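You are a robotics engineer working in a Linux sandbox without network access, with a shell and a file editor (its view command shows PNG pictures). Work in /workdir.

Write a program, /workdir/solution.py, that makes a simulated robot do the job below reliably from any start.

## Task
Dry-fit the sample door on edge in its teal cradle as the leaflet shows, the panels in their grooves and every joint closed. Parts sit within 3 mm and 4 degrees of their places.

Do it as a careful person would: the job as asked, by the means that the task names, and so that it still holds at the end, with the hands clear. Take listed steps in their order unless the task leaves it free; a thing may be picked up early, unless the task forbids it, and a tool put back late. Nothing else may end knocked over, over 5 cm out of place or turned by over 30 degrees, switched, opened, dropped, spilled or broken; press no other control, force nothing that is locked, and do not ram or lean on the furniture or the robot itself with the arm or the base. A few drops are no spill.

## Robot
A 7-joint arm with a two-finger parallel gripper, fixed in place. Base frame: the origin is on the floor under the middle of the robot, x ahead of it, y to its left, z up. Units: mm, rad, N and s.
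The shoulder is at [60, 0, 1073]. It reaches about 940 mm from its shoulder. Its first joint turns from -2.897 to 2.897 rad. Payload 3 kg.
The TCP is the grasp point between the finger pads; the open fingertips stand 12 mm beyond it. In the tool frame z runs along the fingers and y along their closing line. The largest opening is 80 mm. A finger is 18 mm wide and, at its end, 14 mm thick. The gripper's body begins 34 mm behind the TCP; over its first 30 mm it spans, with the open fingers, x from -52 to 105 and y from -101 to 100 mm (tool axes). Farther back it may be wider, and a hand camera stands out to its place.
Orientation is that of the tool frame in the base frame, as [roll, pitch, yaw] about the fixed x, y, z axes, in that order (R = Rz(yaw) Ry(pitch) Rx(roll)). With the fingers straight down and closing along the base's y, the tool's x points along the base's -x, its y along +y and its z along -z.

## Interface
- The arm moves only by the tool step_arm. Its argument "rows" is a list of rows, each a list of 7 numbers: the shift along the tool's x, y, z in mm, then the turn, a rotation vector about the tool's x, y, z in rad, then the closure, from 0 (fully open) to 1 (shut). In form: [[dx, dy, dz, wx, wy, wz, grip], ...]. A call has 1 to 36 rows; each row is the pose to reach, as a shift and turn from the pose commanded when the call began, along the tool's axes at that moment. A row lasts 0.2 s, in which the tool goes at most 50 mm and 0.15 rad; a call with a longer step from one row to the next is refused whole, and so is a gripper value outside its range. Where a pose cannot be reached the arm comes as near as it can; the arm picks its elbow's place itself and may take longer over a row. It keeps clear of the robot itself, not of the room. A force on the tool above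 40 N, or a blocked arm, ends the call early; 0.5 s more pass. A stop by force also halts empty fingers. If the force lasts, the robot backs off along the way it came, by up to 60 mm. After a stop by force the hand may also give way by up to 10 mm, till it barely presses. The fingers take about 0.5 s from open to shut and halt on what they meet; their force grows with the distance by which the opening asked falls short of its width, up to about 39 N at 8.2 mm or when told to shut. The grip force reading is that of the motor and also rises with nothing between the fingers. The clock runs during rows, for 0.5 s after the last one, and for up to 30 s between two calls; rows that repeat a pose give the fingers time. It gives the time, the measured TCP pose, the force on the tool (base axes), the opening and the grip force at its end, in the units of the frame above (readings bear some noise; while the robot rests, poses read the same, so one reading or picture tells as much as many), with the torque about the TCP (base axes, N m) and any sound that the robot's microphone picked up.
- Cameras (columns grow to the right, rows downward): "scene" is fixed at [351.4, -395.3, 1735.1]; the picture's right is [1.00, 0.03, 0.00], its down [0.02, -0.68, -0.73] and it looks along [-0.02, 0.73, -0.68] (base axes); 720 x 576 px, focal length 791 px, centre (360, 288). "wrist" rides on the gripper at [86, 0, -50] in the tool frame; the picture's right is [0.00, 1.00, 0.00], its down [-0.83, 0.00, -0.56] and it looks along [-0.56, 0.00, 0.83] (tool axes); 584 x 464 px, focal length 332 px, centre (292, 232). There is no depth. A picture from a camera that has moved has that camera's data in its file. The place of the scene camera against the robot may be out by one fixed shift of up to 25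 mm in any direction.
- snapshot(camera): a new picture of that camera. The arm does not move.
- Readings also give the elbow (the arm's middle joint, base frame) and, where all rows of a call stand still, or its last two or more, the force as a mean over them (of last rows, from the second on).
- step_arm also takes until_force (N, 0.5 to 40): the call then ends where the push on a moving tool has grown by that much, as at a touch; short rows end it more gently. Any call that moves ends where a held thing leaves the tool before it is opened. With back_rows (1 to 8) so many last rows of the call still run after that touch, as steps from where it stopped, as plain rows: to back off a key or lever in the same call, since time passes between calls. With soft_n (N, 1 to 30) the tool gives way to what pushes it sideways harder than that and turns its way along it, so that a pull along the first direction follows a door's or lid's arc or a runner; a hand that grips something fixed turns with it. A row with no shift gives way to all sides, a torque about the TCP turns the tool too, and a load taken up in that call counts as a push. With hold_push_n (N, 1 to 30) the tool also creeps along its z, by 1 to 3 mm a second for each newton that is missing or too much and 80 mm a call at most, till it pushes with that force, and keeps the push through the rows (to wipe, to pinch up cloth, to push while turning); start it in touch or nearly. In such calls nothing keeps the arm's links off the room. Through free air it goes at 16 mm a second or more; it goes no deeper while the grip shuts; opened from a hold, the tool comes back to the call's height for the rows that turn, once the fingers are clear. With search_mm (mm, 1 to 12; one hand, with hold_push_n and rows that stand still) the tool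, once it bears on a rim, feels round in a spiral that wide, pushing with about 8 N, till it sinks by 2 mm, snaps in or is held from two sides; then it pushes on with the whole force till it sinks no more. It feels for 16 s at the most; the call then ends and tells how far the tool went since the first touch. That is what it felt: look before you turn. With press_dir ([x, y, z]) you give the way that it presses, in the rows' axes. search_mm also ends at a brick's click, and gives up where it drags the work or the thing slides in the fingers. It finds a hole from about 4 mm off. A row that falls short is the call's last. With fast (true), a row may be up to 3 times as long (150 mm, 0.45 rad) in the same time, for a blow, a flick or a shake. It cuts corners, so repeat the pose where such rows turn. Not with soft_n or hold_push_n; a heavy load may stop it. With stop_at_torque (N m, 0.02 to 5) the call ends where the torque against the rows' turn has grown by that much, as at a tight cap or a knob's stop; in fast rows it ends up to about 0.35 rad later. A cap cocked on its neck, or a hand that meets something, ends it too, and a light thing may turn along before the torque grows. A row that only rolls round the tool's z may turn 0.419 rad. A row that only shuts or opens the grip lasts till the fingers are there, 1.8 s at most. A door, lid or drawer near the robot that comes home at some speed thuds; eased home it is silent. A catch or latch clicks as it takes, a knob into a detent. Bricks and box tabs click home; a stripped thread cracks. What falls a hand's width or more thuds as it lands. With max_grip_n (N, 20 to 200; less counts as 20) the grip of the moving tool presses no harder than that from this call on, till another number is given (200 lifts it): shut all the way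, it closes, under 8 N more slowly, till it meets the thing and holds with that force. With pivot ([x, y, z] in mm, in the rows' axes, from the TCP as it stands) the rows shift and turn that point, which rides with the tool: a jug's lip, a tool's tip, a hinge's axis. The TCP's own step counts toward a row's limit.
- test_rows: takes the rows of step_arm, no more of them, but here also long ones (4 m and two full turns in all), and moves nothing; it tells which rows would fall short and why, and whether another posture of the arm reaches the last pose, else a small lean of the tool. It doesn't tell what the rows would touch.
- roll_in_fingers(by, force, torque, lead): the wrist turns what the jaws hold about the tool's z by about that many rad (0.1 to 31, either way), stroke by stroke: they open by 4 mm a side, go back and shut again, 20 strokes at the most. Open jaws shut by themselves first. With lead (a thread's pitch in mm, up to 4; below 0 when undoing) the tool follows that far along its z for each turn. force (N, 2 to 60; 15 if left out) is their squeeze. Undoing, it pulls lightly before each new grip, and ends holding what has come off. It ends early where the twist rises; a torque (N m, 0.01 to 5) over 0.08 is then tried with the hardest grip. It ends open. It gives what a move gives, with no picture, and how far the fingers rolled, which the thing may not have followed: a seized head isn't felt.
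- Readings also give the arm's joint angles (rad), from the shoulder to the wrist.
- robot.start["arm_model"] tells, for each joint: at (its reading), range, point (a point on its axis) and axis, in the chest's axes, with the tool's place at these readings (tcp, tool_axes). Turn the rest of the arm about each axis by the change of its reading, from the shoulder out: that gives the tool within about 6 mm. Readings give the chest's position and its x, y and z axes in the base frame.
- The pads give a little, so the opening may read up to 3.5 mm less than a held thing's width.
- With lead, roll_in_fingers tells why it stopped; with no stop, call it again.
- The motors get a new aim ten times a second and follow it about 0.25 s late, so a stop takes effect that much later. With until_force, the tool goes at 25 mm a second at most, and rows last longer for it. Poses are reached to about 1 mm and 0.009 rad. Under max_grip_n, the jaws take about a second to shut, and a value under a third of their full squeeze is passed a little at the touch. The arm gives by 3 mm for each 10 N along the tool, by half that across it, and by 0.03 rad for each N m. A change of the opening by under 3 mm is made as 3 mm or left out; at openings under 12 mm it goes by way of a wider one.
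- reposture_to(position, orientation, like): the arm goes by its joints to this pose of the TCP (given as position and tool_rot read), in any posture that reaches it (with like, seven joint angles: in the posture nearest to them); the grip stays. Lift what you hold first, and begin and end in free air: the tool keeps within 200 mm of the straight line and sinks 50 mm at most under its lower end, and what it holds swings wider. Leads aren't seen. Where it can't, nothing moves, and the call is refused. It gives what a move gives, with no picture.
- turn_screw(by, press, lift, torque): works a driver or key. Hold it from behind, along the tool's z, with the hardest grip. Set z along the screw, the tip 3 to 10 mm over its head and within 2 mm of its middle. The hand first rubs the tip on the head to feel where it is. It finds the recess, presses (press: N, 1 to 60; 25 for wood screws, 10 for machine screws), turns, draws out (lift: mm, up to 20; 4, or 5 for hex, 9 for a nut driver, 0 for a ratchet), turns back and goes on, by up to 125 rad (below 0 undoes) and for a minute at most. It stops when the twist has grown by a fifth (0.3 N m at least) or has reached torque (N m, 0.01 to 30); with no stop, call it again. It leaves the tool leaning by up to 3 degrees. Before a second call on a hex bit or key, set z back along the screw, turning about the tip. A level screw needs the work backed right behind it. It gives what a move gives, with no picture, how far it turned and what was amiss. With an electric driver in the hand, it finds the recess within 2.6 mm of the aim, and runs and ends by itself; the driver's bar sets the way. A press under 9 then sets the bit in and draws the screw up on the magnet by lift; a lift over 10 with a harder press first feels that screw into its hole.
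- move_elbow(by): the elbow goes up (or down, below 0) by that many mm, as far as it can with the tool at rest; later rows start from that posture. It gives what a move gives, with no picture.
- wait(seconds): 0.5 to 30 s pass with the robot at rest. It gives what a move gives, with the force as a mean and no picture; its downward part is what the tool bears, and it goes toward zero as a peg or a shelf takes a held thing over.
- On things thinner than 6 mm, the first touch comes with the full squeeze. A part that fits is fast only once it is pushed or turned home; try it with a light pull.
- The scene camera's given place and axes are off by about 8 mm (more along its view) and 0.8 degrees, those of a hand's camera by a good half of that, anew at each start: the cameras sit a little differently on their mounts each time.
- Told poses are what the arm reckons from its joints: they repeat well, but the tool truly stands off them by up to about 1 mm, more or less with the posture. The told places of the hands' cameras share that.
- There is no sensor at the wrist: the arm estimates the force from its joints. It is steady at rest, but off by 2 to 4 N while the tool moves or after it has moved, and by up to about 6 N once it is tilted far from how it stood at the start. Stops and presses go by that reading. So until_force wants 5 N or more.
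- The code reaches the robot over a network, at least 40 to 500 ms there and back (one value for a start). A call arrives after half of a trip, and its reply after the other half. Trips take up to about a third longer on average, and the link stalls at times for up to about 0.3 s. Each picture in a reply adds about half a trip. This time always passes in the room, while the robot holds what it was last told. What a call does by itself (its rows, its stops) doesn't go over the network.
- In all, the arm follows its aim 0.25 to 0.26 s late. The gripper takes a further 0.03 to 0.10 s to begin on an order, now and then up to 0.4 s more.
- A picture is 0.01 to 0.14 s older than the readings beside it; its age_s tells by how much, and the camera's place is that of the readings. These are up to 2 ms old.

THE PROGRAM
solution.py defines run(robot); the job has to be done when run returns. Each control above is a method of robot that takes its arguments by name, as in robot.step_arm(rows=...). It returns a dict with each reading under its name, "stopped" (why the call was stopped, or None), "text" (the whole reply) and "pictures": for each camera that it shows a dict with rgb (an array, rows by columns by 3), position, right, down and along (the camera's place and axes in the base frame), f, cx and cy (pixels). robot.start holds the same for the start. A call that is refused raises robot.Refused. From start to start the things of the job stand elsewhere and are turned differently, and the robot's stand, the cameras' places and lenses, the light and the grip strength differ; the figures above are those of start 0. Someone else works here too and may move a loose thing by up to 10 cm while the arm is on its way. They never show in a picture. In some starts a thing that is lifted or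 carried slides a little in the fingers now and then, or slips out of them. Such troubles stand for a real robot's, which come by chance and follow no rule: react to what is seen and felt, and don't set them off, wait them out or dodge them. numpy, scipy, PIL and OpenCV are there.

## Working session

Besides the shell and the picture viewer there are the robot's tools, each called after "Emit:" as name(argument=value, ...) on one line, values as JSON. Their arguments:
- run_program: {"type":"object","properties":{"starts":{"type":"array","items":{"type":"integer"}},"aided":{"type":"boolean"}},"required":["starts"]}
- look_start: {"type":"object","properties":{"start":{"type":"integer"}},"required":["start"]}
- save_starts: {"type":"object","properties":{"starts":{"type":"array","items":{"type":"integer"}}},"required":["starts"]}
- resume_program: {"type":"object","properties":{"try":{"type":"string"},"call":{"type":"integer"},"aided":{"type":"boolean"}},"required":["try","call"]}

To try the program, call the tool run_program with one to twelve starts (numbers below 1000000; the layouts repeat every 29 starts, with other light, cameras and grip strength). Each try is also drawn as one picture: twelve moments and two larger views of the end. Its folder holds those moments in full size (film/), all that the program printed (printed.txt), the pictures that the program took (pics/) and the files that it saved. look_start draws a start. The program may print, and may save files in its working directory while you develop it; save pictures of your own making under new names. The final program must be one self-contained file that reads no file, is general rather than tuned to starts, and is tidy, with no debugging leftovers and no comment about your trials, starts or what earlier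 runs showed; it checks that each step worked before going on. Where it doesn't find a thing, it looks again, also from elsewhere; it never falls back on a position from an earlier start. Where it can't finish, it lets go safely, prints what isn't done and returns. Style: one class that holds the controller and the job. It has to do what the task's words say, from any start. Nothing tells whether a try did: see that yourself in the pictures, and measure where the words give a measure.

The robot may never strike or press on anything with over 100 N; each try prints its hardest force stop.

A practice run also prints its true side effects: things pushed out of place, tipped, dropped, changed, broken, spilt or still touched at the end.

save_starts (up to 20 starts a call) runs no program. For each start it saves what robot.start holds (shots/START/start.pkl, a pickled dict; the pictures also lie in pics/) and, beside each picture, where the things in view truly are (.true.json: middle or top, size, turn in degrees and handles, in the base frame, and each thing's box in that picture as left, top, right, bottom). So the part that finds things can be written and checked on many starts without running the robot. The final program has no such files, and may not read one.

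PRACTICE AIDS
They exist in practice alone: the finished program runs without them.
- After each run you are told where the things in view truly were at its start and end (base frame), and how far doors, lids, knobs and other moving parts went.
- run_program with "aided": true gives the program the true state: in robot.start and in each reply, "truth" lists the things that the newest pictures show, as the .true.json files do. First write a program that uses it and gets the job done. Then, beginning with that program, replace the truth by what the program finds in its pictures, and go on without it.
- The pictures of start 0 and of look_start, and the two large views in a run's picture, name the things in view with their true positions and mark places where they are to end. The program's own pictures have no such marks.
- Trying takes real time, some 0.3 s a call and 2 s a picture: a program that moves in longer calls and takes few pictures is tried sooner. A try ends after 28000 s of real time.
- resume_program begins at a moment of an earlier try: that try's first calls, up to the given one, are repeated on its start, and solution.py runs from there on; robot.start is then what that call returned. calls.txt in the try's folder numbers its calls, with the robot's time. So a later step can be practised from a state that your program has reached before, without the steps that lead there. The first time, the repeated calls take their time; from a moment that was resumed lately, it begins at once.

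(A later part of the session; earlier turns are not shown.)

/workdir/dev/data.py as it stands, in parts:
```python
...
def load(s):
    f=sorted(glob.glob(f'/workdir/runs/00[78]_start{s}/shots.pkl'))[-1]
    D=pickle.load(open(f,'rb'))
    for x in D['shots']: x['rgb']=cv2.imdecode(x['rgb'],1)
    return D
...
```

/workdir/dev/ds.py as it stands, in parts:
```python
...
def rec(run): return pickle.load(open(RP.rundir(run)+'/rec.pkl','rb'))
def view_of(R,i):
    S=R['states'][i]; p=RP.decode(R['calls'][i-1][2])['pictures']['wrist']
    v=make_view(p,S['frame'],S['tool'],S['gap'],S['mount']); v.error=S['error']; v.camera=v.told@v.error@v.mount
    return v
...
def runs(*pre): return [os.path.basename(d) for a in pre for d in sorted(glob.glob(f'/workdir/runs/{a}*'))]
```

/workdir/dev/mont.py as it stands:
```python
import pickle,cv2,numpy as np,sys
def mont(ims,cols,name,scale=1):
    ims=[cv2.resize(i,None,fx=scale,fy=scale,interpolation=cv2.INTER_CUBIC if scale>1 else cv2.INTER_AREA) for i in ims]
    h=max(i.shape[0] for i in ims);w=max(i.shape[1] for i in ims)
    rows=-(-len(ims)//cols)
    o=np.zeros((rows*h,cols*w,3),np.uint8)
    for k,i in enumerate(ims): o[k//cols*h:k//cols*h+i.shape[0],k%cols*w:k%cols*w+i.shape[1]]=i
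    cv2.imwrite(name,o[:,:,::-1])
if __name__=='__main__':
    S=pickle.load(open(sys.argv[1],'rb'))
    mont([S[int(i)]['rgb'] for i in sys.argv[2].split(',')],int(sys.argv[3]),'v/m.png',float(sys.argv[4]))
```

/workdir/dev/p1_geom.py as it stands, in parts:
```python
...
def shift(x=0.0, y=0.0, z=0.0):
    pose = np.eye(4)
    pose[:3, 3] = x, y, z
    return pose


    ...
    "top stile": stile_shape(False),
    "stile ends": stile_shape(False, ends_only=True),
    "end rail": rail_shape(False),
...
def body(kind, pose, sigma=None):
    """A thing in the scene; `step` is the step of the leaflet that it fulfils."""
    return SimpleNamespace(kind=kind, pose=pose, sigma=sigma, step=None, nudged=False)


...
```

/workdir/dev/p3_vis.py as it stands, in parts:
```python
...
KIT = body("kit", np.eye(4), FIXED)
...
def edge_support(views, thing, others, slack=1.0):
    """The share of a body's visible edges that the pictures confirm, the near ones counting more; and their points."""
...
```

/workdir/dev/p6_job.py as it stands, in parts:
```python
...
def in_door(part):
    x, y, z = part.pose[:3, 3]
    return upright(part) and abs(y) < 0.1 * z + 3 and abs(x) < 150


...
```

```bash
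cd /workdir/runs/027_start177 && grep -n "STEP top" log.txt | head -1; awk '/STEP top/{f=1} f' log.txt | cut -c1-260 | head -150
```

```text
200:469 STEP top stile
469 STEP top stile
469 pick top stile 0 41 [200 -135 22.5] [0 0 4.5 180 0 0] [0 0 187.5] 0
472 hover top stile 0.76 [-0.04 0.19 -0.07 0.01 0.09 0.14] [200 -134.8 22.4]
476 gap 19 25.4 [2 1.5 1.1]
477 lifted 19 [3.3 1.4 -1.4]
482 hold top stile 0.89 [0.03 -0.08 0.27 0.01 -0.36 0] [-0.32 0.86 238.5]
484 hold top stile 0.9 [0.01 -0.39 0.18 -0.05 -0.15 -0.04] [0.08 -0.08 204.9]
486 lower [-0.5 0.91 0.94] [0.6 1.1 0.8] True
491 inspect top stile 0.66 [-55.3 0.06 187.5] 0.08 False
491 inspect end rail 0.68 [-138.2 -0.04 110] 0.03 True
491 inspect end rail 0.43 [137.7 -0.03 110] 0.03 True
491 inspect mid rail 0.69 [-0.76 -0.16 110] 0.03 True
491 inspect panel 1 [-69.3 0 109.5] 0 True
491 inspect panel 1 [67.5 0 109.5] 0 True
491 inspect bottom stile 0.65 [-0.01 0.12 32.6] 0 True
491 STEP top stile
491 pick top stile 0 41 [-55.3 0.06 187.5] [0 0 4.5 180 0 0] [0 0 187.5] 0
493 hover top stile 0.69 [0 0.12 0.08 -0.05 -0.11 0.2] [-55.3 0.18 187.6]
497 gap 19 24.7 [1 1 1.2]
498 lifted 19 [2.6 0.5 -3.3]
502 hold top stile 0.92 [0.01 -0.36 -0.1 -0.07 -0.13 -0.15] [-0.01 0.68 239.2]
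504 hold top stile 0.9 [0 -0.08 -0.19 -0.03 -0.07 -0.16] [0.22 0.28 205.8]
506 lower [0.01 1.1 0.63] [1.3 1.9 1.6] True
511 inspect top stile 0.55 [-55.3 0.11 187.5] 0.05 False
511 inspect end rail 0.65 [-138.3 0.03 110] 0.06 True
511 inspect end rail 0.38 [137.8 -0.15 110] 0.02 True
511 inspect mid rail 0.64 [-0.72 -0.17 110] 0 True
511 inspect panel 1 [-69.3 0 109.5] 0 True
511 inspect panel 0.33 [66.5 -7.2 105.3] 8.4 False
511 inspect bottom stile 0.62 [-0 0 32.5] 0.07 True
511 MISHAP a part of the door is not where it was put
514 inspect top stile 0.55 [-55.6 0.01 187.5] 0.03 False
514 inspect end rail 0.64 [-138.3 -0.11 110] 0.07 True
514 inspect end rail 0.33 [137.9 -0.11 110] 0.02 True
514 inspect mid rail 0.68 [-0.72 -0.27 109.9] 0.01 True
514 inspect panel 1 [-69.3 0 109.5] 0 True
514 inspect bottom stile 0.54 [0 0 32.5] 0.08 True
534 stock [bot[0 0 33]0.73 pan[-69 0 110]0.77 end[-138 -0 110]0.72 top[-56 0 187]0.78 mid[-1 -0 110]0.71]
536 inspect top stile 0.56 [-54.7 0.04 187.5] 0.05 False
536 inspect end rail 0.64 [-138.3 0.02 110] 0.07 True
536 inspect mid rail 0.69 [-0.74 -0.03 110] 0 True
536 inspect panel 1 [-69.3 0 109.5] 0 True
536 inspect bottom stile 0.51 [-0.02 0.15 32.6] 0.06 True
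536 STEP right end rail
536 MISHAP no end rail is to be seen
539 inspect top stile 0.56 [-55.4 0.01 187.5] 0.05 False
539 inspect end rail 0.64 [-138.2 -0.02 110] 0.06 True
539 inspect mid rail 0.63 [-0.71 -0.05 110] 0.01 True
539 inspect panel 1 [-69.3 0 109.5] 0 True
539 inspect bottom stile 0.52 [-0.01 0.14 32.6] 0.05 True
559 stock [bot[-0 0 33]0.73 pan[-69 0 110]0.77 end[-138 -0 110]0.72 top[-55 0 187]0.78 mid[-1 -0 110]0.71]
561 inspect top stile 0.57 [-55.5 0.02 187.5] 0.03 False
561 inspect end rail 0.65 [-138.3 -0.03 110] 0.08 True
561 inspect mid rail 0.64 [-0.71 -0.12 110] 0.01 True
561 inspect panel 1 [-69.3 0 109.5] 0 True
561 inspect bottom stile 0.55 [0 0.06 32.6] 0.05 True
561 STEP right end rail
561 MISHAP no end rail is to be seen
564 inspect top stile 0.57 [-55.2 -0.01 187.5] 0.04 False
564 inspect end rail 0.66 [-138.3 0.02 110] 0.05 True
564 inspect mid rail 0.68 [-0.73 -0.17 110] 0.02 True
564 inspect panel 1 [-69.3 0 109.5] 0 True
564 inspect bottom stile 0.55 [-0.01 0.01 32.5] 0.06 True
584 stock [bot[-0 0 33]0.73 pan[-69 0 110]0.77 end[-138 0 110]0.72 top[-55 -0 187]0.78 mid[-1 -0 110]0.71]
586 inspect top stile 0.57 [-55.3 -0.02 187.4] 0.05 False
586 inspect end rail 0.66 [-138.2 -0.12 110] 0.05 True
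586 inspect mid rail 0.61 [-0.7 -0.05 110] 0.02 True
586 inspect panel 1 [-69.3 0 109.5] 0 True
586 inspect bottom stile 0.53 [-0.01 0.02 32.5] 0.05 True
586 STEP right end rail
586 MISHAP no end rail is to be seen
589 inspect top stile 0.56 [-55.2 0.1 187.5] 0.03 False
589 inspect end rail 0.58 [-138.2 -0.04 110] 0.04 True
589 inspect mid rail 0.64 [-0.7 -0.07 110] 0.02 True
589 inspect panel 1 [-69.3 0 109.5] 0 True
589 inspect bottom stile 0.54 [-0.02 0.14 32.6] 0.04 True
609 stock [bot[-0 0 33]0.73 pan[-69 0 110]0.77 end[-138 -0 110]0.72 top[-55 0 188]0.78 mid[-1 -0 110]0.71]
611 inspect top stile 0.56 [-55.8 -0 187.5] 0.06 False
611 inspect end rail 0.63 [-138.2 -0.02 110] 0.06 True
611 inspect mid rail 0.64 [-0.68 -0.14 110] 0.01 True
611 inspect panel 1 [-69.3 0 109.5] 0 True
611 inspect bottom stile 0.54 [0.01 0.07 32.6] 0.03 True
611 STEP right end rail
611 MISHAP no end rail is to be seen
614 inspect top stile 0.55 [-55.6 -0.01 187.5] 0.02 False
614 inspect end rail 0.67 [-138.2 -0.07 110] 0.05 True
614 inspect mid rail 0.63 [-0.74 -0.2 110] 0 True
614 inspect panel 1 [-69.3 0 109.5] 0 True
614 inspect bottom stile 0.54 [-0.01 0.05 32.5] 0.06 True
634 stock [bot[-0 0 33]0.73 pan[-69 0 110]0.77 end[-138 -0 110]0.72 top[-56 -0 187]0.78 mid[-1 -0 110]0.71]
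636 inspect top stile 0.53 [-54.6 -0.04 187.4] 0.04 False
636 inspect end rail 0.61 [-138.2 -0.02 110] 0.07 True
636 inspect mid rail 0.66 [-0.72 -0.1 110] 0 True
636 inspect panel 1 [-69.3 0 109.5] 0 True
636 inspect bottom stile 0.54 [-0 0.03 32.5] 0.05 True
636 STEP right end rail
636 MISHAP no end rail is to be seen
639 inspect top stile 0.52 [-54.9 0.08 187.5] 0.04 False
639 inspect end rail 0.66 [-138.1 -0.13 110] 0.06 True
639 inspect mid rail 0.62 [-0.71 -0.06 110] 0.01 True
639 inspect panel 1 [-69.3 0 109.5] 0 True
639 inspect bottom stile 0.53 [-0 0.03 32.5] 0.06 True
659 stock [bot[-0 0 33]0.73 pan[-69 0 110]0.77 end[-138 -0 110]0.72 top[-55 0 187]0.78 mid[-1 -0 110]0.71]
661 inspect top stile 0.57 [-55.1 -0.02 187.4] 0.03 False
661 inspect end rail 0.65 [-138.2 -0.02 110] 0.07 True
661 inspect mid rail 0.71 [-0.73 -0.13 110] 0.01 True
661 inspect panel 1 [-69.3 0 109.5] 0 True
661 inspect bottom stile 0.53 [0.01 0.04 32.5] 0.06 True
661 STEP right end rail
661 MISHAP no end rail is to be seen
664 inspect top stile 0.55 [-54.7 0.09 187.5] 0.03 False
664 inspect end rail 0.67 [-138.2 -0.06 110] 0.06 True
664 inspect mid rail 0.7 [-0.71 -0.02 110] 0.01 True
664 inspect panel 1 [-69.3 0 109.5] 0 True
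664 inspect bottom stile 0.54 [-0 0.12 32.6] 0.05 True
684 stock [bot[-0 0 33]0.73 pan[-69 0 110]0.77 end[-138 -0 110]0.72 top[-55 0 187]0.78 mid[-1 -0 110]0.71]
686 inspect top stile 0.55 [-55.1 0.05 187.5] 0.04 False
686 inspect end rail 0.58 [-138.2 0.04 110] 0.07 True
686 inspect mid rail 0.68 [-0.76 -0.1 110] 0.01 True
686 inspect panel 1 [-69.3 0 109.5] 0 True
686 inspect bottom stile 0.52 [-0 0.06 32.5] 0.04 True
686 END right end rail, right panel, top stile 13
```

View /workdir/runs/027_start177/film.png

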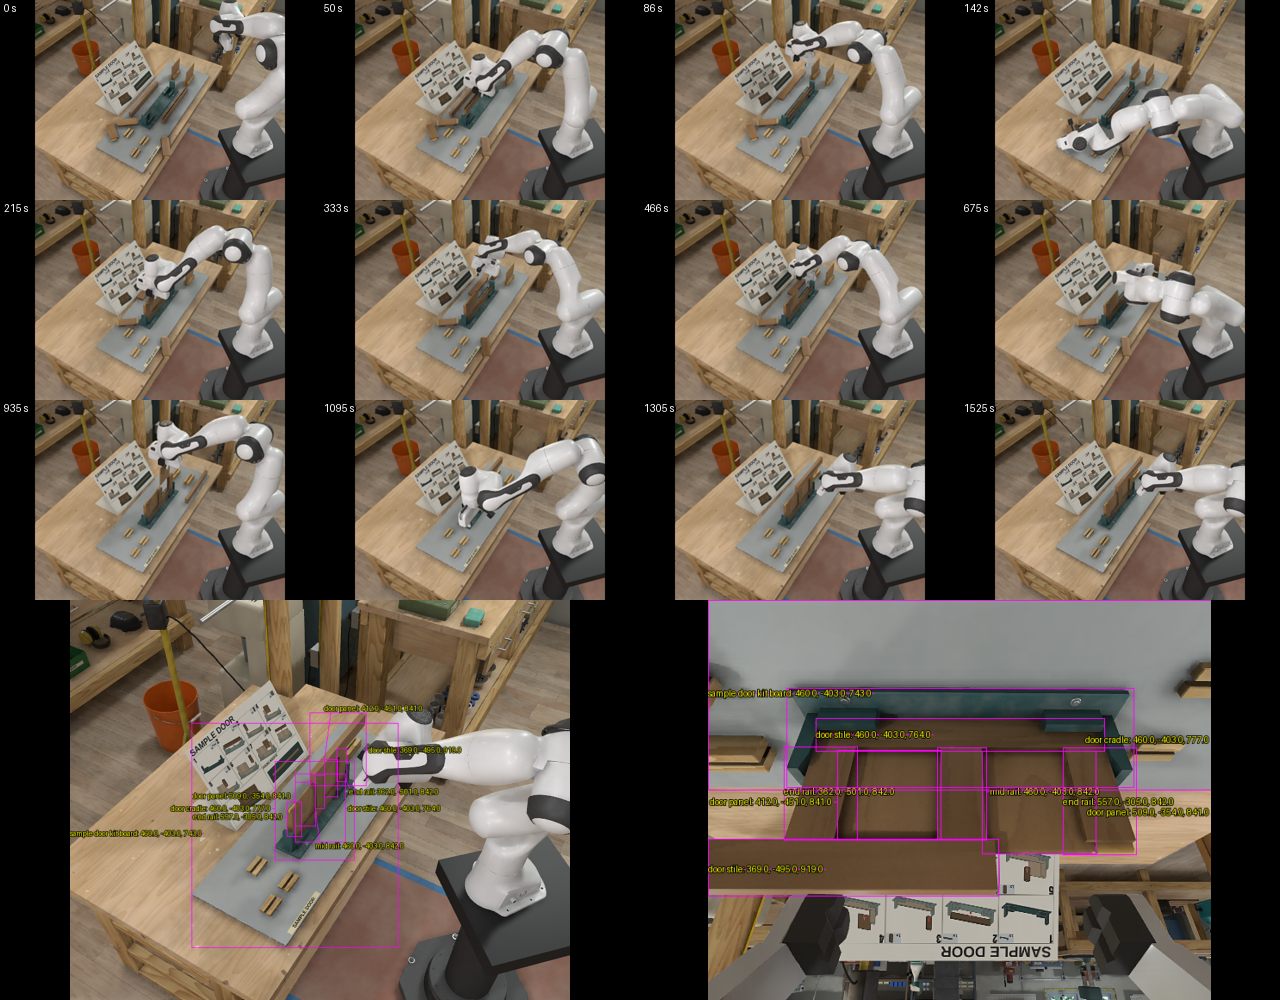

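```bash
cd /workdir/runs/027_start177 && sed -n 1,200p log.txt | grep -v "inspect" | cut -c1-240 | awk '/top|MISHAP|stock|drag/' 
```

```text
10 stock [pan[311 51 63]0.76 top[0 111 21]0.85 bot[55 -88 23]0.73 end[-313 137 9]0.74 end[-211 97 11]0.76 mid[-243 -184 3]0.71 pan[311 -60 64]0.69]
32 pick top stile 0 41 [0.17 110.6 21.3] [0 0 4.5 180 0 0] [216 95 22.5] 0
35 hover top stile 0.67 [-1.7 -0.56 -0 0.1 0.27 -0.04] [-1.5 110 21.3]
42 MISHAP the top stile slipped out of the fingers
58 stock [bot[0 0 33]0.73 pan[311 51 64]0.77 end[-313 137 9]0.72 end[-211 97 11]0.78 pan[311 -60 64]0.72 top[151 144 9]0.81 mid[-243 -184 3]0.71]
102 drag top stile [150.5 144 8.7] [275.9 128.3 8.7] [158.7 10.3] 56 -3.7 0 [-0 -21 -0 -69.3 69.3 69.3]
104 hover top stile 0.81 [0 -0.37 -0.23 -0.31 0.07 -0.33] [150.5 143.8 9]
110 dragged [1.9 0.2 7.7] 55.7 None
125 stock [bot[-0 -0 32]0.73 pan[-70 -0 109]0.77 end[-138 -0 110]0.72 end[-211 97 11]0.78 top[277 131 8]0.73 pan[311 -60 64]0.71 mid[-243 -184 3]0.70]
125 pick top stile 1.3 72 [276.5 131.4 8.1] [0 -6.5 0 15.7 -119.3 -119.3] [216 95 9.5] 0
128 hover top stile 0.86 [-0 -0.21 0.05 0.02 -0.09 0.43] [276.5 131.4 8.3]
137 hold top stile 0.91 [0.17 -0.06 -0.55 0.03 -0.17 -0.13] [215.8 95.8 49.7]
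139 hold top stile 0.85 [0.24 -0.39 -0.78 0.03 -0.24 -0.17] [216.1 95 18.5]
143 pick top stile 0.83 72 [216 95 9.5] [0 -6.5 0 26.1 -112.9 -112.9] [230 -125 160] 0
148 hover top stile 0.89 [0 0.08 0.97 -0.06 0.24 0.16] [216 96 9.4]
154 MISHAP the top stile slipped out of the fingers
169 stock [bot[-0 -0 33]0.73 pan[-70 -0 109]0.77 end[-138 -0 110]0.72 end[-211 97 11]0.77 top[217 101 8]0.84 mid[-243 -184 3]0.71 pan[310 -60 64]0.69]
169 pick top stile 2.2 72 [217.2 100.7 8.3] [-25 9 0 88.3 20.4 20.4] [230 -125 160] 0
172 hover top stile 0.89 [-0 1.4 -0.11 -0.11 0.15 0.28] [217.2 100.6 9.7]
177 MISHAP the top stile slipped out of the fingers
192 stock [bot[0 0 33]0.73 pan[-70 -0 109]0.77 end[-138 -0 110]0.72 end[-211 97 11]0.78 top[218 101 8]0.75 mid[-243 -185 3]0.70 pan[311 -60 64]0.70]
192 pick top stile 1.7 72 [218.4 101.1 8.5] [0 9 -0 88.3 20.4 20.4] [230 -125 160] 0
195 hover top stile 0.88 [-0 1.1 -0.22 -0.1 0.08 0.12] [218.4 100.9 9.6]
201 MISHAP the top stile slipped out of the fingers
216 stock [bot[-0 0 33]0.73 pan[-70 -0 109]0.77 end[-138 -0 110]0.72 end[-211 97 11]0.78 top[220 102 9]0.75 pan[310 -60 65]0.72 mid[-243 -184 3]0.70]
216 pick top stile 0.83 72 [219.6 102.4 8.8] [0 6.5 -0 -0 -127.3 127.3] [216 95 9.5] 0
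219 hover top stile 0.82 [4 0.48 0.34 -0.19 0.21 -0.31] [215.6 102.8 9.3]
228 hold top stile 0.76 [0.06 0.19 -0.88 -0.01 -0.52 0.29] [215.9 95.8 50.7]
230 hold top stile 0.9 [0.04 -0.03 -1.2 -0 -0.38 0.26] [216.3 94.8 18.4]
234 pick top stile 2.8 60 [216 95 9.5] [25 6.5 -0 88.3 20.4 20.4] [230 -125 160] 0
239 hover top stile 0.88 [-0 0.17 1 0.03 0.02 0.01] [216 96 9.7]
250 hold top stile 0.71 [-0.55 0.53 1.1 -0.25 0.18 0.56] [229.8 -126.4 200.1]
252 hold top stile 0.75 [-0.31 0.46 0.58 -0.29 0.19 0.63] [229.7 -124.4 168.3]
256 pick top stile 3.4 41 [230 -125 160] [0 0 9.5 176.1 -0 37.4] [200 -135 22.5] 0
261 hover top stile 0.19 [0 0.15 -1.2 0.01 0.1 -0.36] [228.8 -124.9 160]
261 MISHAP the top stile is no longer where it was
275 stock [bot[-0 -0 32]0.73 pan[-70 -0 109]0.77 end[-138 -0 110]0.72 end[-211 97 11]0.77 top[213 -15 15]0.83 mid[-243 -185 3]0.71 pan[311 -60 65]0.71]
275 pick top stile 6.2 72 [212.8 -14.7 15.2] [40 -9 0 14.8 -125 -112.6] [200 -135 9.5] 6
278 hover top stile 0.91 [-0.55 0.11 0.08 0.2 0.1 0.2] [212.6 -15.2 15.1]
288 MISHAP the top stile slipped out of the fingers
303 stock [bot[-0 -0 33]0.73 pan[-70 -0 109]0.77 end[-138 -0 110]0.72 end[-211 97 11]0.79 pan[311 -61 64]0.73 top[199 -136 9]0.78 mid[-243 -185 3]0.71]
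303 pick top stile 0.83 72 [198.8 -136.5 8.7] [0 6.5 -0 88.3 20.4 20.4] [230 -125 160] 0
307 hover top stile 0.85 [0 0.58 0.33 -0.07 -0.04 0.97] [198.8 -136.8 9.3]
320 hold top stile 0.84 [0.7 0.18 -1.2 0.07 -0.86 -0.14] [229.5 -125.5 199.7]
322 hold top stile 0.83 [0.74 0.16 -1.3 0.03 -0.72 -0.06] [230.8 -125.8 167.2]
326 pick top stile 3.4 41 [230 -125 160] [0 0 9.5 176.1 -0 37.4] [200 -135 22.5] 0
331 hover top stile 0.81 [0 -1.3 -1.4 0.65 -0.89 -0.23] [231.3 -126.4 160]
342 hold top stile 0.68 [0.01 -0.2 -0.11 -0.05 0.2 -0] [200 -135.3 61.5]
344 hold top stile 0.69 [-0 -0.25 -0.09 -0.06 0.24 0.02] [200.4 -135.1 29.4]
469 STEP top stile
```

```bash
cd /workdir/dev && cat ds.py vw.py ovs.py calls.py && python calls.py 027_start177 326-346 && python vw.py 027_start177 331,342,472,491,511,684 3 0.7
```

```text
from lib import *
import replay as RP, copy, re, lib
lib.log=lambda *a:0
def rec(run): return pickle.load(open(RP.rundir(run)+'/rec.pkl','rb'))
def view_of(R,i):
    S=R['states'][i]; p=RP.decode(R['calls'][i-1][2])['pictures']['wrist']
    v=make_view(p,S['frame'],S['tool'],S['gap'],S['mount']); v.error=S['error']; v.camera=v.told@v.error@v.mount
    return v
def truth_of(R,i,frame):
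    t=R['calls'][i-1][2].get('truth') or []; t=t['things'] if isinstance(t,dict) else t
    return truth(dict(truth=t),frame)
def fitter(R,i):
    S=copy.deepcopy(R['states'][i]); f=DoorFitter.__new__(DoorFitter)
    f.__dict__.update(DoorFitter(SimpleNamespace(start=R['start'])).__dict__)
    j=i-1
    while isinstance(R['calls'][j][2],str) or 'position' not in R['calls'][j][2]: j-=1
    f.reading=R['calls'][j][2]
    for k in 'frame mount parts held errand gripped in_hand aim bias closure'.split(): setattr(f,k,S.get(k))
    f.fixtures=[KIT,TABLE]+S['leaflet']
    for p in f.parts:
        if p.step: p.step=next(s for s in LEAFLET if s.name==p.step.name)
    return f
def runs(*pre): return [os.path.basename(d) for a in pre for d in sorted(glob.glob(f'/workdir/runs/{a}*'))]
from ds import *
from mont import mont
R=rec(sys.argv[1])
mont([view_of(R,int(i)).image.clip(0,255).astype(np.uint8) for i in sys.argv[2].split(',')],int(sys.argv[3]),'/workdir/v/m.png',float(sys.argv[4]))
# overlay of the recorded beliefs on given looks: ovs.py RUN ids cols scale
from ds import *
from mont import mont
R=rec(sys.argv[1]); out=[]
for i in map(int,sys.argv[2].split(',')):
    S=R['states'][i]; out.append(draw(view_of(R,i),S['parts'],[KIT],1))
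    print(i,S['where'],[(t[0],t[1].round(),round(t[2]),t[3]) for t in truth_of(R,i,S['frame']) if 'rail' in t[0]])
mont(out,int(sys.argv[3]),'/workdir/v/m.png',float(sys.argv[4]))
from ds import *
R=rec(sys.argv[1]); frame=list(R['states'].values())[0]['frame']
for rng in sys.argv[2:]:
  a,b=map(int,rng.split('-'))
  for i in range(a,b+1):
    n,k,r=R['calls'][i-1]
    if isinstance(r,str): print(i,n,r); continue
    if 'position' not in r: continue
    T=shift(*r['position']); T[:3,:3]=Rotation.from_euler('xyz',r['tool_rot']).as_matrix(); T=inv(frame)@T
    t=[(x[1].round().tolist(),round(x[2])) for x in truth_of(R,i,frame) if 'stile' in x[0] and abs(x[1][1])>10]
    print(i,n[:4],f"{T[:3,3].round()} z{T[:3,2].round(2)} x{T[:3,0].round(2)} F{r['force']} g{r['finger_gap']} q{np.round(r['joint angles'],2).tolist()}",t,(r['stopped'] or '')[:60])
  print()
print(list(R['states'].values())[-1]['leaflet'][0].pose[:3,3])
326 step [ 162. -124.  192.] z[ 0.89  0.   -0.45] x[-0.45  0.   -0.89] F[2.9, 2.5, 0.4] g59.0 q[0.69, 1.31, -1.34, 2.57, 0.4, 0.48, 1.42] [] 
327 step [ 162. -125.  192.] z[ 0.9   0.   -0.45] x[-0.45  0.   -0.9 ] F[4.4, 2.7, -1.6] g80.0 q[0.69, 1.31, -1.34, 2.57, 0.4, 0.48, 1.42] [] 
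328 repo [ 140. -159.  195.] z[ 0.74 -0.52 -0.42] x[-0.41 -0.85  0.33] F[3.2, 2.1, -0.7] g80.0 q[0.46, 0.91, -1.27, 2.28, -0.12, 1.18, 0.14] [] 
329 repo [ 101. -160.  327.] z[ 0.63 -0.69 -0.36] x[ 0.   -0.46  0.89] F[3.3, 1.6, -1.8] g80.0 q[0.38, 0.45, -1.19, 2.05, -0.44, 1.77, -0.5] [] 
330 repo [230. -52. 188.] z[-0.   -0.91 -0.4 ] x[-0.    0.4  -0.91] F[4.5, 2.0, 1.8] g80.0 q[-1.28, 1.11, 0.4, 0.88, -0.6, 2.35, -3.36] [] 
332 step [230. -52. 188.] z[ 0.   -0.91 -0.4 ] x[-0.    0.4  -0.91] F[4.3, 1.8, 1.9] g41.0 q[-1.28, 1.11, 0.4, 0.88, -0.6, 2.35, -3.36] [] 
333 step [232. -86. 174.] z[-0.01 -0.91 -0.42] x[ 0.01  0.42 -0.91] F[3.3, 2.4, 3.5] g41.0 q[-1.39, 0.96, 0.44, 1.2, -0.55, 2.19, -3.27] [] 
334 step [ 232. -117.  160.] z[-0.01 -0.91 -0.42] x[ 0.01  0.42 -0.91] F[3.5, 1.7, -0.4] g41.0 q[-1.45, 0.88, 0.45, 1.4, -0.53, 2.09, -3.24] [] 
335 step [ 232. -117.  160.] z[-0.01 -0.91 -0.42] x[ 0.01  0.42 -0.91] F[4.0, 1.2, 0.2] g19.0 q[-1.45, 0.88, 0.45, 1.4, -0.53, 2.09, -3.24] [] 
336 step [ 231. -117.  200.] z[-0.01 -0.91 -0.42] x[ 0.01  0.42 -0.91] F[5.9, 1.7, -2.1] g19.0 q[-1.45, 0.81, 0.45, 1.4, -0.52, 2.14, -3.26] [] 
337 step [ 232. -116.  241.] z[-0.01 -0.91 -0.42] x[ 0.01  0.42 -0.91] F[4.5, 1.4, 2.1] g19.0 q[-1.48, 0.77, 0.49, 1.38, -0.52, 2.21, -3.27] [] 
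338 repo [ 219. -184.  227.] z[ 0.18 -0.74 -0.65] x[ 0.52  0.63 -0.58] F[1.8, 0.2, 0.0] g19.0 q[-1.0, 0.28, -0.13, 2.03, -0.4, 1.59, -2.86] [] 
339 repo [ 204. -133.  132.] z[ 0.35 -0.18 -0.92] x[0.92 0.26 0.3 ] F[3.5, 1.3, 0.0] g19.0 q[-0.18, 0.36, -0.94, 2.42, -0.2, 0.58, -1.94] [] 
340 repo [ 200. -135.   99.] z[ 0.4   0.   -0.92] x[0.92 0.   0.4 ] F[2.8, 1.5, -0.3] g19.0 q[-0.08, 0.5, -0.98, 2.55, 0.02, 0.21, -1.8] [] 
341 step [ 200. -135.   71.] z[ 0.4  -0.   -0.92] x[0.92 0.   0.4 ] F[0.1, 2.5, -0.6] g19.0 q[-0.19, 0.56, -0.86, 2.54, 0.05, 0.14, -1.79] [] 
343 step [ 200. -135.   40.] z[ 0.4  -0.   -0.92] x[0.92 0.   0.4 ] F[2.8, -0.2, 2.8] g19.0 q[-0.29, 0.64, -0.75, 2.51, 0.07, 0.08, -1.78] [] 
345 step [ 200. -135.   40.] z[ 0.4  -0.   -0.92] x[0.92 0.   0.4 ] F[2.3, 0.6, 2.7] g19.0 q[-0.29, 0.64, -0.75, 2.51, 0.07, 0.08, -1.78] [] 
346 step [ 200. -135.   30.] z[ 0.41  0.   -0.91] x[0.91 0.   0.41] F[-0.3, 0.1, 2.2] g19.0 q[-0.31, 0.66, -0.72, 2.5, 0.07, 0.06, -1.77] [] stopped in row 7: the force on the tool changed by as much a

[ 25.82 183.1  -11.  ]
```

```bash
cd /workdir/dev && python ovs.py 027_start177 331,342,472,491,511,686 3 0.75
```

```text
331 hover []
342 check_hold []
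472 hover []
491 inspect []
511 inspect []
686 inspect []
```

View /workdir/v/m.png

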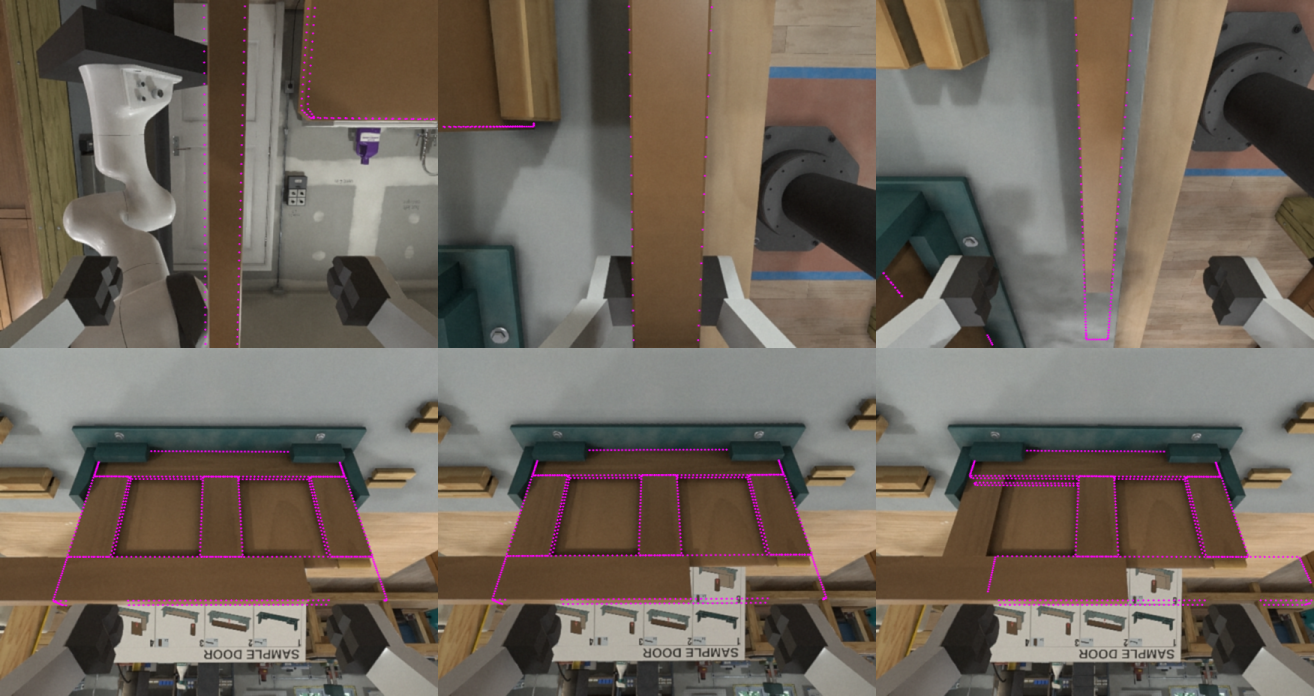

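```bash
cd /workdir/dev && cat > mktop.py <<'E'
from ds import *
out=[]
for run in runs('019','022','025','026','027'):
    try: R=rec(run)
    except Exception as e: print(run,e); continue
    n=0
    for i,S in R['states'].items():
        if S['where']=='inspect' and any(p.kind=='top stile' and in_door(p) for p in S['parts']):
            if run.endswith('177') and i>520: continue
            v=view_of(R,i); v.image=v.image.astype(np.float16)
            out.append((run,i,v,S['parts'],S['leaflet'])); n+=1
pickle.dump(out,open('cache/tops.pkl','wb')); print(len(out))
E
timeout 550 python mktop.py; grep -h "inspect end rail" ../runs/02[257]*/log.txt | awk '{print $5}' | sort -n | awk '{a[NR]=$1} END{print NR,a[1],a[5],a[10],a[20],a[40],a[int(NR/2)]}'
```

```text
67
467 0.33 0.42 0.46 0.48 0.52 0.65
```

```bash
cd /workdir/dev && cat > t60.py <<'E'
from ds import *
D=pickle.load(open('cache/tops.pkl','rb'))
for run,i,v,parts,leaf in D:
    v.image=v.image.astype(np.float32)
    top=next(p for p in parts if p.kind=='top stile'); others=[KIT]+leaf+[p for p in parts if p is not top]
    pose=shift(0,0,187.5)
    xs=np.arange(-150,151,1.5)
    e=np.array([edge_support([v],body('stile ends',pose@shift(x)),others,1) for x in xs])
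    xc=np.arange(-150,151,10.)
    f=np.array([edge_support([v],body('top stile',pose@shift(x)),others,1.5) for x in xc])
    ev=np.interp(xs,xc,(f[:,0]-.35)*f[:,1]); ee=(e[:,0]-.35)*e[:,1]
    def two(s):
        k=s.argmax(); far=np.abs(xs-xs[k])>8
        return f"{xs[k]:6.1f} {s[k]:.2f} ({xs[far][s[far].argmax()]:6.1f} {s[far].max():.2f})"
    print(run[-3:],i,round(top.pose[0,3]),'share',two(e[:,0]),'| evid',two(ee),'| long',xc[((f[:,0]-.35)*f[:,1]).argmax()],'| both',two(ev+2*ee),flush=True)
E
timeout 550 python t60.py
```

```text
101 246 0 share    1.5 0.67 (  30.0 0.45) | evid    1.5 15.09 (  30.0 4.22) | long 0.0 | both    1.5 109.07 (  30.0 76.33)
102 287 0 share    1.5 0.60 (  33.0 0.28) | evid    1.5 14.18 (  33.0 -3.65) | long 0.0 | both    1.5 117.73 ( -60.0 58.44)
103 315 0 share    0.0 0.71 (  36.0 0.43) | evid    0.0 20.02 (  36.0 3.45) | long 0.0 | both    0.0 136.32 (  36.0 71.24)
105 341 0 share    1.5 0.61 (  37.5 0.44) | evid    1.5 14.17 (  37.5 4.04) | long 0.0 | both    1.5 99.19 (  37.5 53.28)
106 242 0 share    3.0 0.74 (  36.0 0.38) | evid    3.0 20.80 (  36.0 1.53) | long -60.0 | both    3.0 99.33 ( -60.0 53.37)
106 258 0 share    1.5 0.72 (  36.0 0.39) | evid    1.5 20.26 (  36.0 1.85) | long 0.0 | both    1.5 113.50 (  36.0 54.75)
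107 286 0 share   -3.0 0.62 (  33.0 0.40) | evid   -3.0 13.96 (  33.0 2.10) | long 0.0 | both   -3.0 100.18 (  33.0 57.91)
107 302 0 share    1.5 0.72 (  33.0 0.37) | evid    1.5 20.10 (  33.0 1.01) | long 0.0 | both    1.5 103.70 (  33.0 52.86)
107 350 0 share    0.0 0.63 (  33.0 0.41) | evid    0.0 15.22 (  33.0 2.87) | long 0.0 | both    0.0 119.21 (  33.0 60.75)
108 246 0 share    1.5 0.69 (  30.0 0.37) | evid    1.5 17.10 (  30.0 0.73) | long 0.0 | both    1.5 94.58 (  30.0 60.21)
109 224 0 share    0.0 0.77 (  36.0 0.33) | evid    0.0 22.87 (  36.0 -1.16) | long 0.0 | both    0.0 129.17 ( -61.5 42.62)
110 334 0 share    0.0 0.66 (  31.5 0.44) | evid    0.0 15.11 (  31.5 3.50) | long 0.0 | both    0.0 109.28 (  31.5 58.44)
111 337 0 share    3.0 0.47 (  34.5 0.41) | evid    3.0 6.69 (  34.5 2.50) | long 0.0 | both    3.0 63.08 (  34.5 49.62)
111 385 0 share    1.5 0.60 (  33.0 0.31) | evid    1.5 13.35 (  33.0 -1.85) | long 0.0 | both    1.5 81.84 ( -70.5 41.19)
111 433 0 share    0.0 0.55 (  33.0 0.32) | evid    0.0 10.74 (  33.0 -1.26) | long 0.0 | both    0.0 94.80 (  33.0 42.60)
112 343 0 share    0.0 0.70 (  36.0 0.40) | evid    0.0 19.11 (  36.0 1.86) | long 0.0 | both    0.0 121.20 (  36.0 51.72)
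113 239 0 share    0.0 0.67 (  34.5 0.34) | evid    0.0 17.85 (  34.5 -0.60) | long 0.0 | both    0.0 125.02 (  34.5 48.24)
114 268 0 share   -1.5 0.74 (  30.0 0.37) | evid   -1.5 14.05 (  30.0 1.07) | long 0.0 | both   -1.5 95.33 (  30.0 63.03)
115 244 0 share    0.0 0.68 (  36.0 0.37) | evid    0.0 15.35 (  36.0 0.77) | long 0.0 | both    0.0 96.68 (  36.0 37.21)
116 219 0 share    1.5 0.80 (  34.5 0.42) | evid    1.5 25.04 (  34.5 3.22) | long 0.0 | both    1.5 119.05 (  34.5 60.97)
117 278 0 share    1.5 0.78 (  27.0 0.30) | evid    1.5 18.82 (  27.0 -2.16) | long 0.0 | both    1.5 115.41 (  27.0 52.07)
118 243 0 share    0.0 0.67 (  36.0 0.38) | evid    0.0 17.89 (  36.0 1.59) | long 0.0 | both    0.0 135.69 (  36.0 63.97)
119 237 0 share    3.0 0.81 (  36.0 0.44) | evid    3.0 21.59 (  36.0 3.97) | long 0.0 | both    3.0 105.36 (  36.0 66.31)
119 252 0 share    1.5 0.70 (  36.0 0.42) | evid    1.5 17.25 (  36.0 3.10) | long 0.0 | both    1.5 115.10 (  36.0 64.51)
120 233 0 share    1.5 0.70 (  37.5 0.40) | evid    1.5 19.65 (  37.5 2.05) | long 0.0 | both    1.5 129.55 (  37.5 60.60)
121 268 0 share    1.5 0.79 (  37.5 0.44) | evid    1.5 24.66 (  37.5 3.60) | long 0.0 | both    1.5 119.64 (  37.5 56.10)
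122 293 0 share    1.5 0.68 (  36.0 0.46) | evid    1.5 15.09 (  36.0 4.27) | long 0.0 | both    1.5 101.91 (  36.0 55.21)
123 264 0 share    1.5 0.75 (  34.5 0.39) | evid    1.5 22.48 (  34.5 1.99) | long 0.0 | both    1.5 115.96 (  34.5 57.03)
148 239 0 share    3.0 0.67 (  31.5 0.37) | evid    3.0 17.18 (  31.5 1.15) | long 0.0 | both    3.0 106.09 (  31.5 63.69)
148 254 0 share    1.5 0.65 (  31.5 0.31) | evid    1.5 16.04 (  31.5 -1.75) | long 0.0 | both    1.5 115.65 ( -61.5 57.84)
149 234 0 share    1.5 0.63 (  33.0 0.31) | evid    1.5 14.55 (  33.0 -1.85) | long 0.0 | both    1.5 105.47 (  33.0 50.78)
150 264 0 share    1.5 0.78 (  34.5 0.42) | evid    1.5 22.16 (  34.5 3.54) | long 0.0 | both    1.5 118.39 (  34.5 61.04)
151 282 0 share    0.0 0.63 (  37.5 0.42) | evid    0.0 15.32 (  37.5 3.10) | long 0.0 | both    0.0 118.38 (  37.5 60.32)
152 278 0 share    1.5 0.80 (  31.5 0.39) | evid    1.5 23.29 (  31.5 1.90) | long 0.0 | both    1.5 119.24 (  31.5 56.98)
153 326 0 share    1.5 0.79 (  34.5 0.43) | evid    1.5 19.23 (  34.5 3.30) | long 0.0 | both    1.5 122.16 (  34.5 63.74)
154 237 0 share    1.5 0.85 (  37.5 0.32) | evid    1.5 27.93 (  37.5 -1.56) | long 0.0 | both    1.5 121.00 ( -64.5 39.26)
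154 252 0 share    1.5 0.62 (  37.5 0.38) | evid    1.5 15.22 (  37.5 1.42) | long 0.0 | both    1.5 117.91 (  37.5 60.87)
155 311 0 share    0.0 0.73 (  36.0 0.31) | evid    0.0 21.54 (  36.0 -1.86) | long 0.0 | both    0.0 129.61 ( -70.5 54.33)
157 280 0 share    0.0 0.60 (  37.5 0.34) | evid    0.0 13.88 (  37.5 -0.21) | long 0.0 | both    0.0 103.42 (  37.5 48.46)
158 473 0 share    1.5 0.61 (  25.5 0.37) | evid    1.5 13.59 (  25.5 0.80) | long 0.0 | both    0.0 108.83 (  25.5 56.47)
159 312 0 share    0.0 0.51 (  33.0 0.42) | evid    0.0 8.55 (  33.0 2.96) | long 0.0 | both    0.0 95.09 (  33.0 61.41)
160 660 0 share    0.0 0.68 (  34.5 0.48) | evid    0.0 18.10 (  34.5 5.47) | long 0.0 | both    0.0 128.31 (  34.5 69.52)
162 567 0 share   -3.0 0.50 (  34.5 0.41) | evid   -3.0 6.49 (  34.5 2.64) | long 0.0 | both   -3.0 82.89 (  34.5 63.00)
162 582 0 share    1.5 0.66 (  34.5 0.39) | evid    1.5 13.44 (  34.5 1.60) | long 0.0 | both    1.5 108.10 (  34.5 60.80)
164 529 0 share    0.0 0.55 (  33.0 0.34) | evid    0.0 11.32 (  33.0 -0.74) | long 0.0 | both    0.0 120.08 (  33.0 65.77)
166 796 0 share    0.0 0.75 (   9.0 0.36) | evid    0.0 22.15 (   9.0 0.50) | long 0.0 | both    0.0 137.87 (   9.0 68.39)
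169 289 0 share    0.0 0.65 (  36.0 0.37) | evid    0.0 15.69 (  36.0 0.77) | long 0.0 | both    0.0 116.64 (  36.0 49.96)
170 263 0 share    1.5 0.74 (  34.5 0.34) | evid    1.5 21.96 (  34.5 -0.39) | long 0.0 | both    1.5 120.32 (  34.5 56.24)
170 278 0 share    0.0 0.80 (  34.5 0.44) | evid    0.0 25.10 (  34.5 4.08) | long 0.0 | both    0.0 147.71 (  34.5 65.91)
171 236 0 share   -1.5 0.56 (  36.0 0.43) | evid   -1.5 11.17 (  36.0 3.29) | long 0.0 | both    0.0 103.23 (  36.0 57.28)
172 244 0 share   -1.5 0.62 (  37.5 0.34) | evid   -1.5 15.09 (  37.5 -0.63) | long 0.0 | both   -1.5 91.71 (  37.5 47.17)
172 259 0 share    0.0 0.46 (  39.0 0.31) | evid    0.0 6.25 (  39.0 -1.54) | long 0.0 | both    0.0 84.37 (  39.0 49.81)
173 243 0 share   -1.5 0.47 (  37.5 0.40) | evid   -1.5 6.86 (  37.5 1.96) | long 0.0 | both   -1.5 64.39 (  37.5 42.70)
173 258 0 share    0.0 0.65 (  37.5 0.39) | evid    0.0 16.72 (  37.5 1.87) | long 0.0 | both    0.0 101.24 (  37.5 38.88)
174 218 0 share    1.5 0.70 (  39.0 0.41) | evid    1.5 19.72 (  39.0 2.63) | long 0.0 | both    1.5 100.68 (  39.0 60.31)
174 233 0 share    1.5 0.60 (  39.0 0.37) | evid    1.5 14.22 (  39.0 1.03) | long 0.0 | both    1.5 97.93 (  39.0 55.65)
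175 258 0 share    1.5 0.71 (  36.0 0.29) | evid    1.5 19.98 ( -61.5 -2.58) | long 0.0 | both    1.5 114.09 ( -61.5 49.73)
176 235 0 share    0.0 0.72 (  36.0 0.38) | evid    0.0 17.39 (  36.0 1.38) | long 0.0 | both    0.0 125.00 (  36.0 65.20)
177 491 0 share   73.5 0.51 ( -55.5 0.36) | evid   73.5 4.35 ( -55.5 0.31) | long 70.0 | both   73.5 90.50 (  63.0 65.73)
177 511 0 share  129.0 0.73 (  84.0 0.37) | evid  129.0 11.13 (  84.0 0.54) | long 130.0 | both  129.0 94.04 ( 100.5 61.09)
177 514 -55 share  129.0 0.73 ( 100.5 0.37) | evid  129.0 11.00 ( 100.5 0.47) | long 130.0 | both  129.0 93.29 ( 100.5 62.34)
178 234 0 share    1.5 0.63 (  33.0 0.38) | evid    1.5 14.71 (  33.0 1.33) | long 0.0 | both    1.5 87.72 (  33.0 50.76)
178 249 0 share    0.0 0.67 (  33.0 0.42) | evid    0.0 16.25 (  33.0 2.91) | long 0.0 | both    0.0 104.17 (  33.0 50.83)
179 263 0 share    3.0 0.80 (  36.0 0.44) | evid    3.0 25.00 (  36.0 4.13) | long 0.0 | both    3.0 119.48 (  36.0 67.05)
179 278 -1 share    0.0 0.82 (  36.0 0.36) | evid    0.0 26.41 (  36.0 0.39) | long 0.0 | both    0.0 150.29 (  36.0 60.36)
180 289 0 share   -1.5 0.61 (  33.0 0.36) | evid   -1.5 11.54 (  33.0 0.33) | long 0.0 | both   -1.5 101.49 (  33.0 63.58)
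180 304 0 share    1.5 0.67 (  33.0 0.42) | evid    1.5 14.65 (  33.0 3.16) | long 0.0 | both    1.5 112.82 (  33.0 66.16)
```

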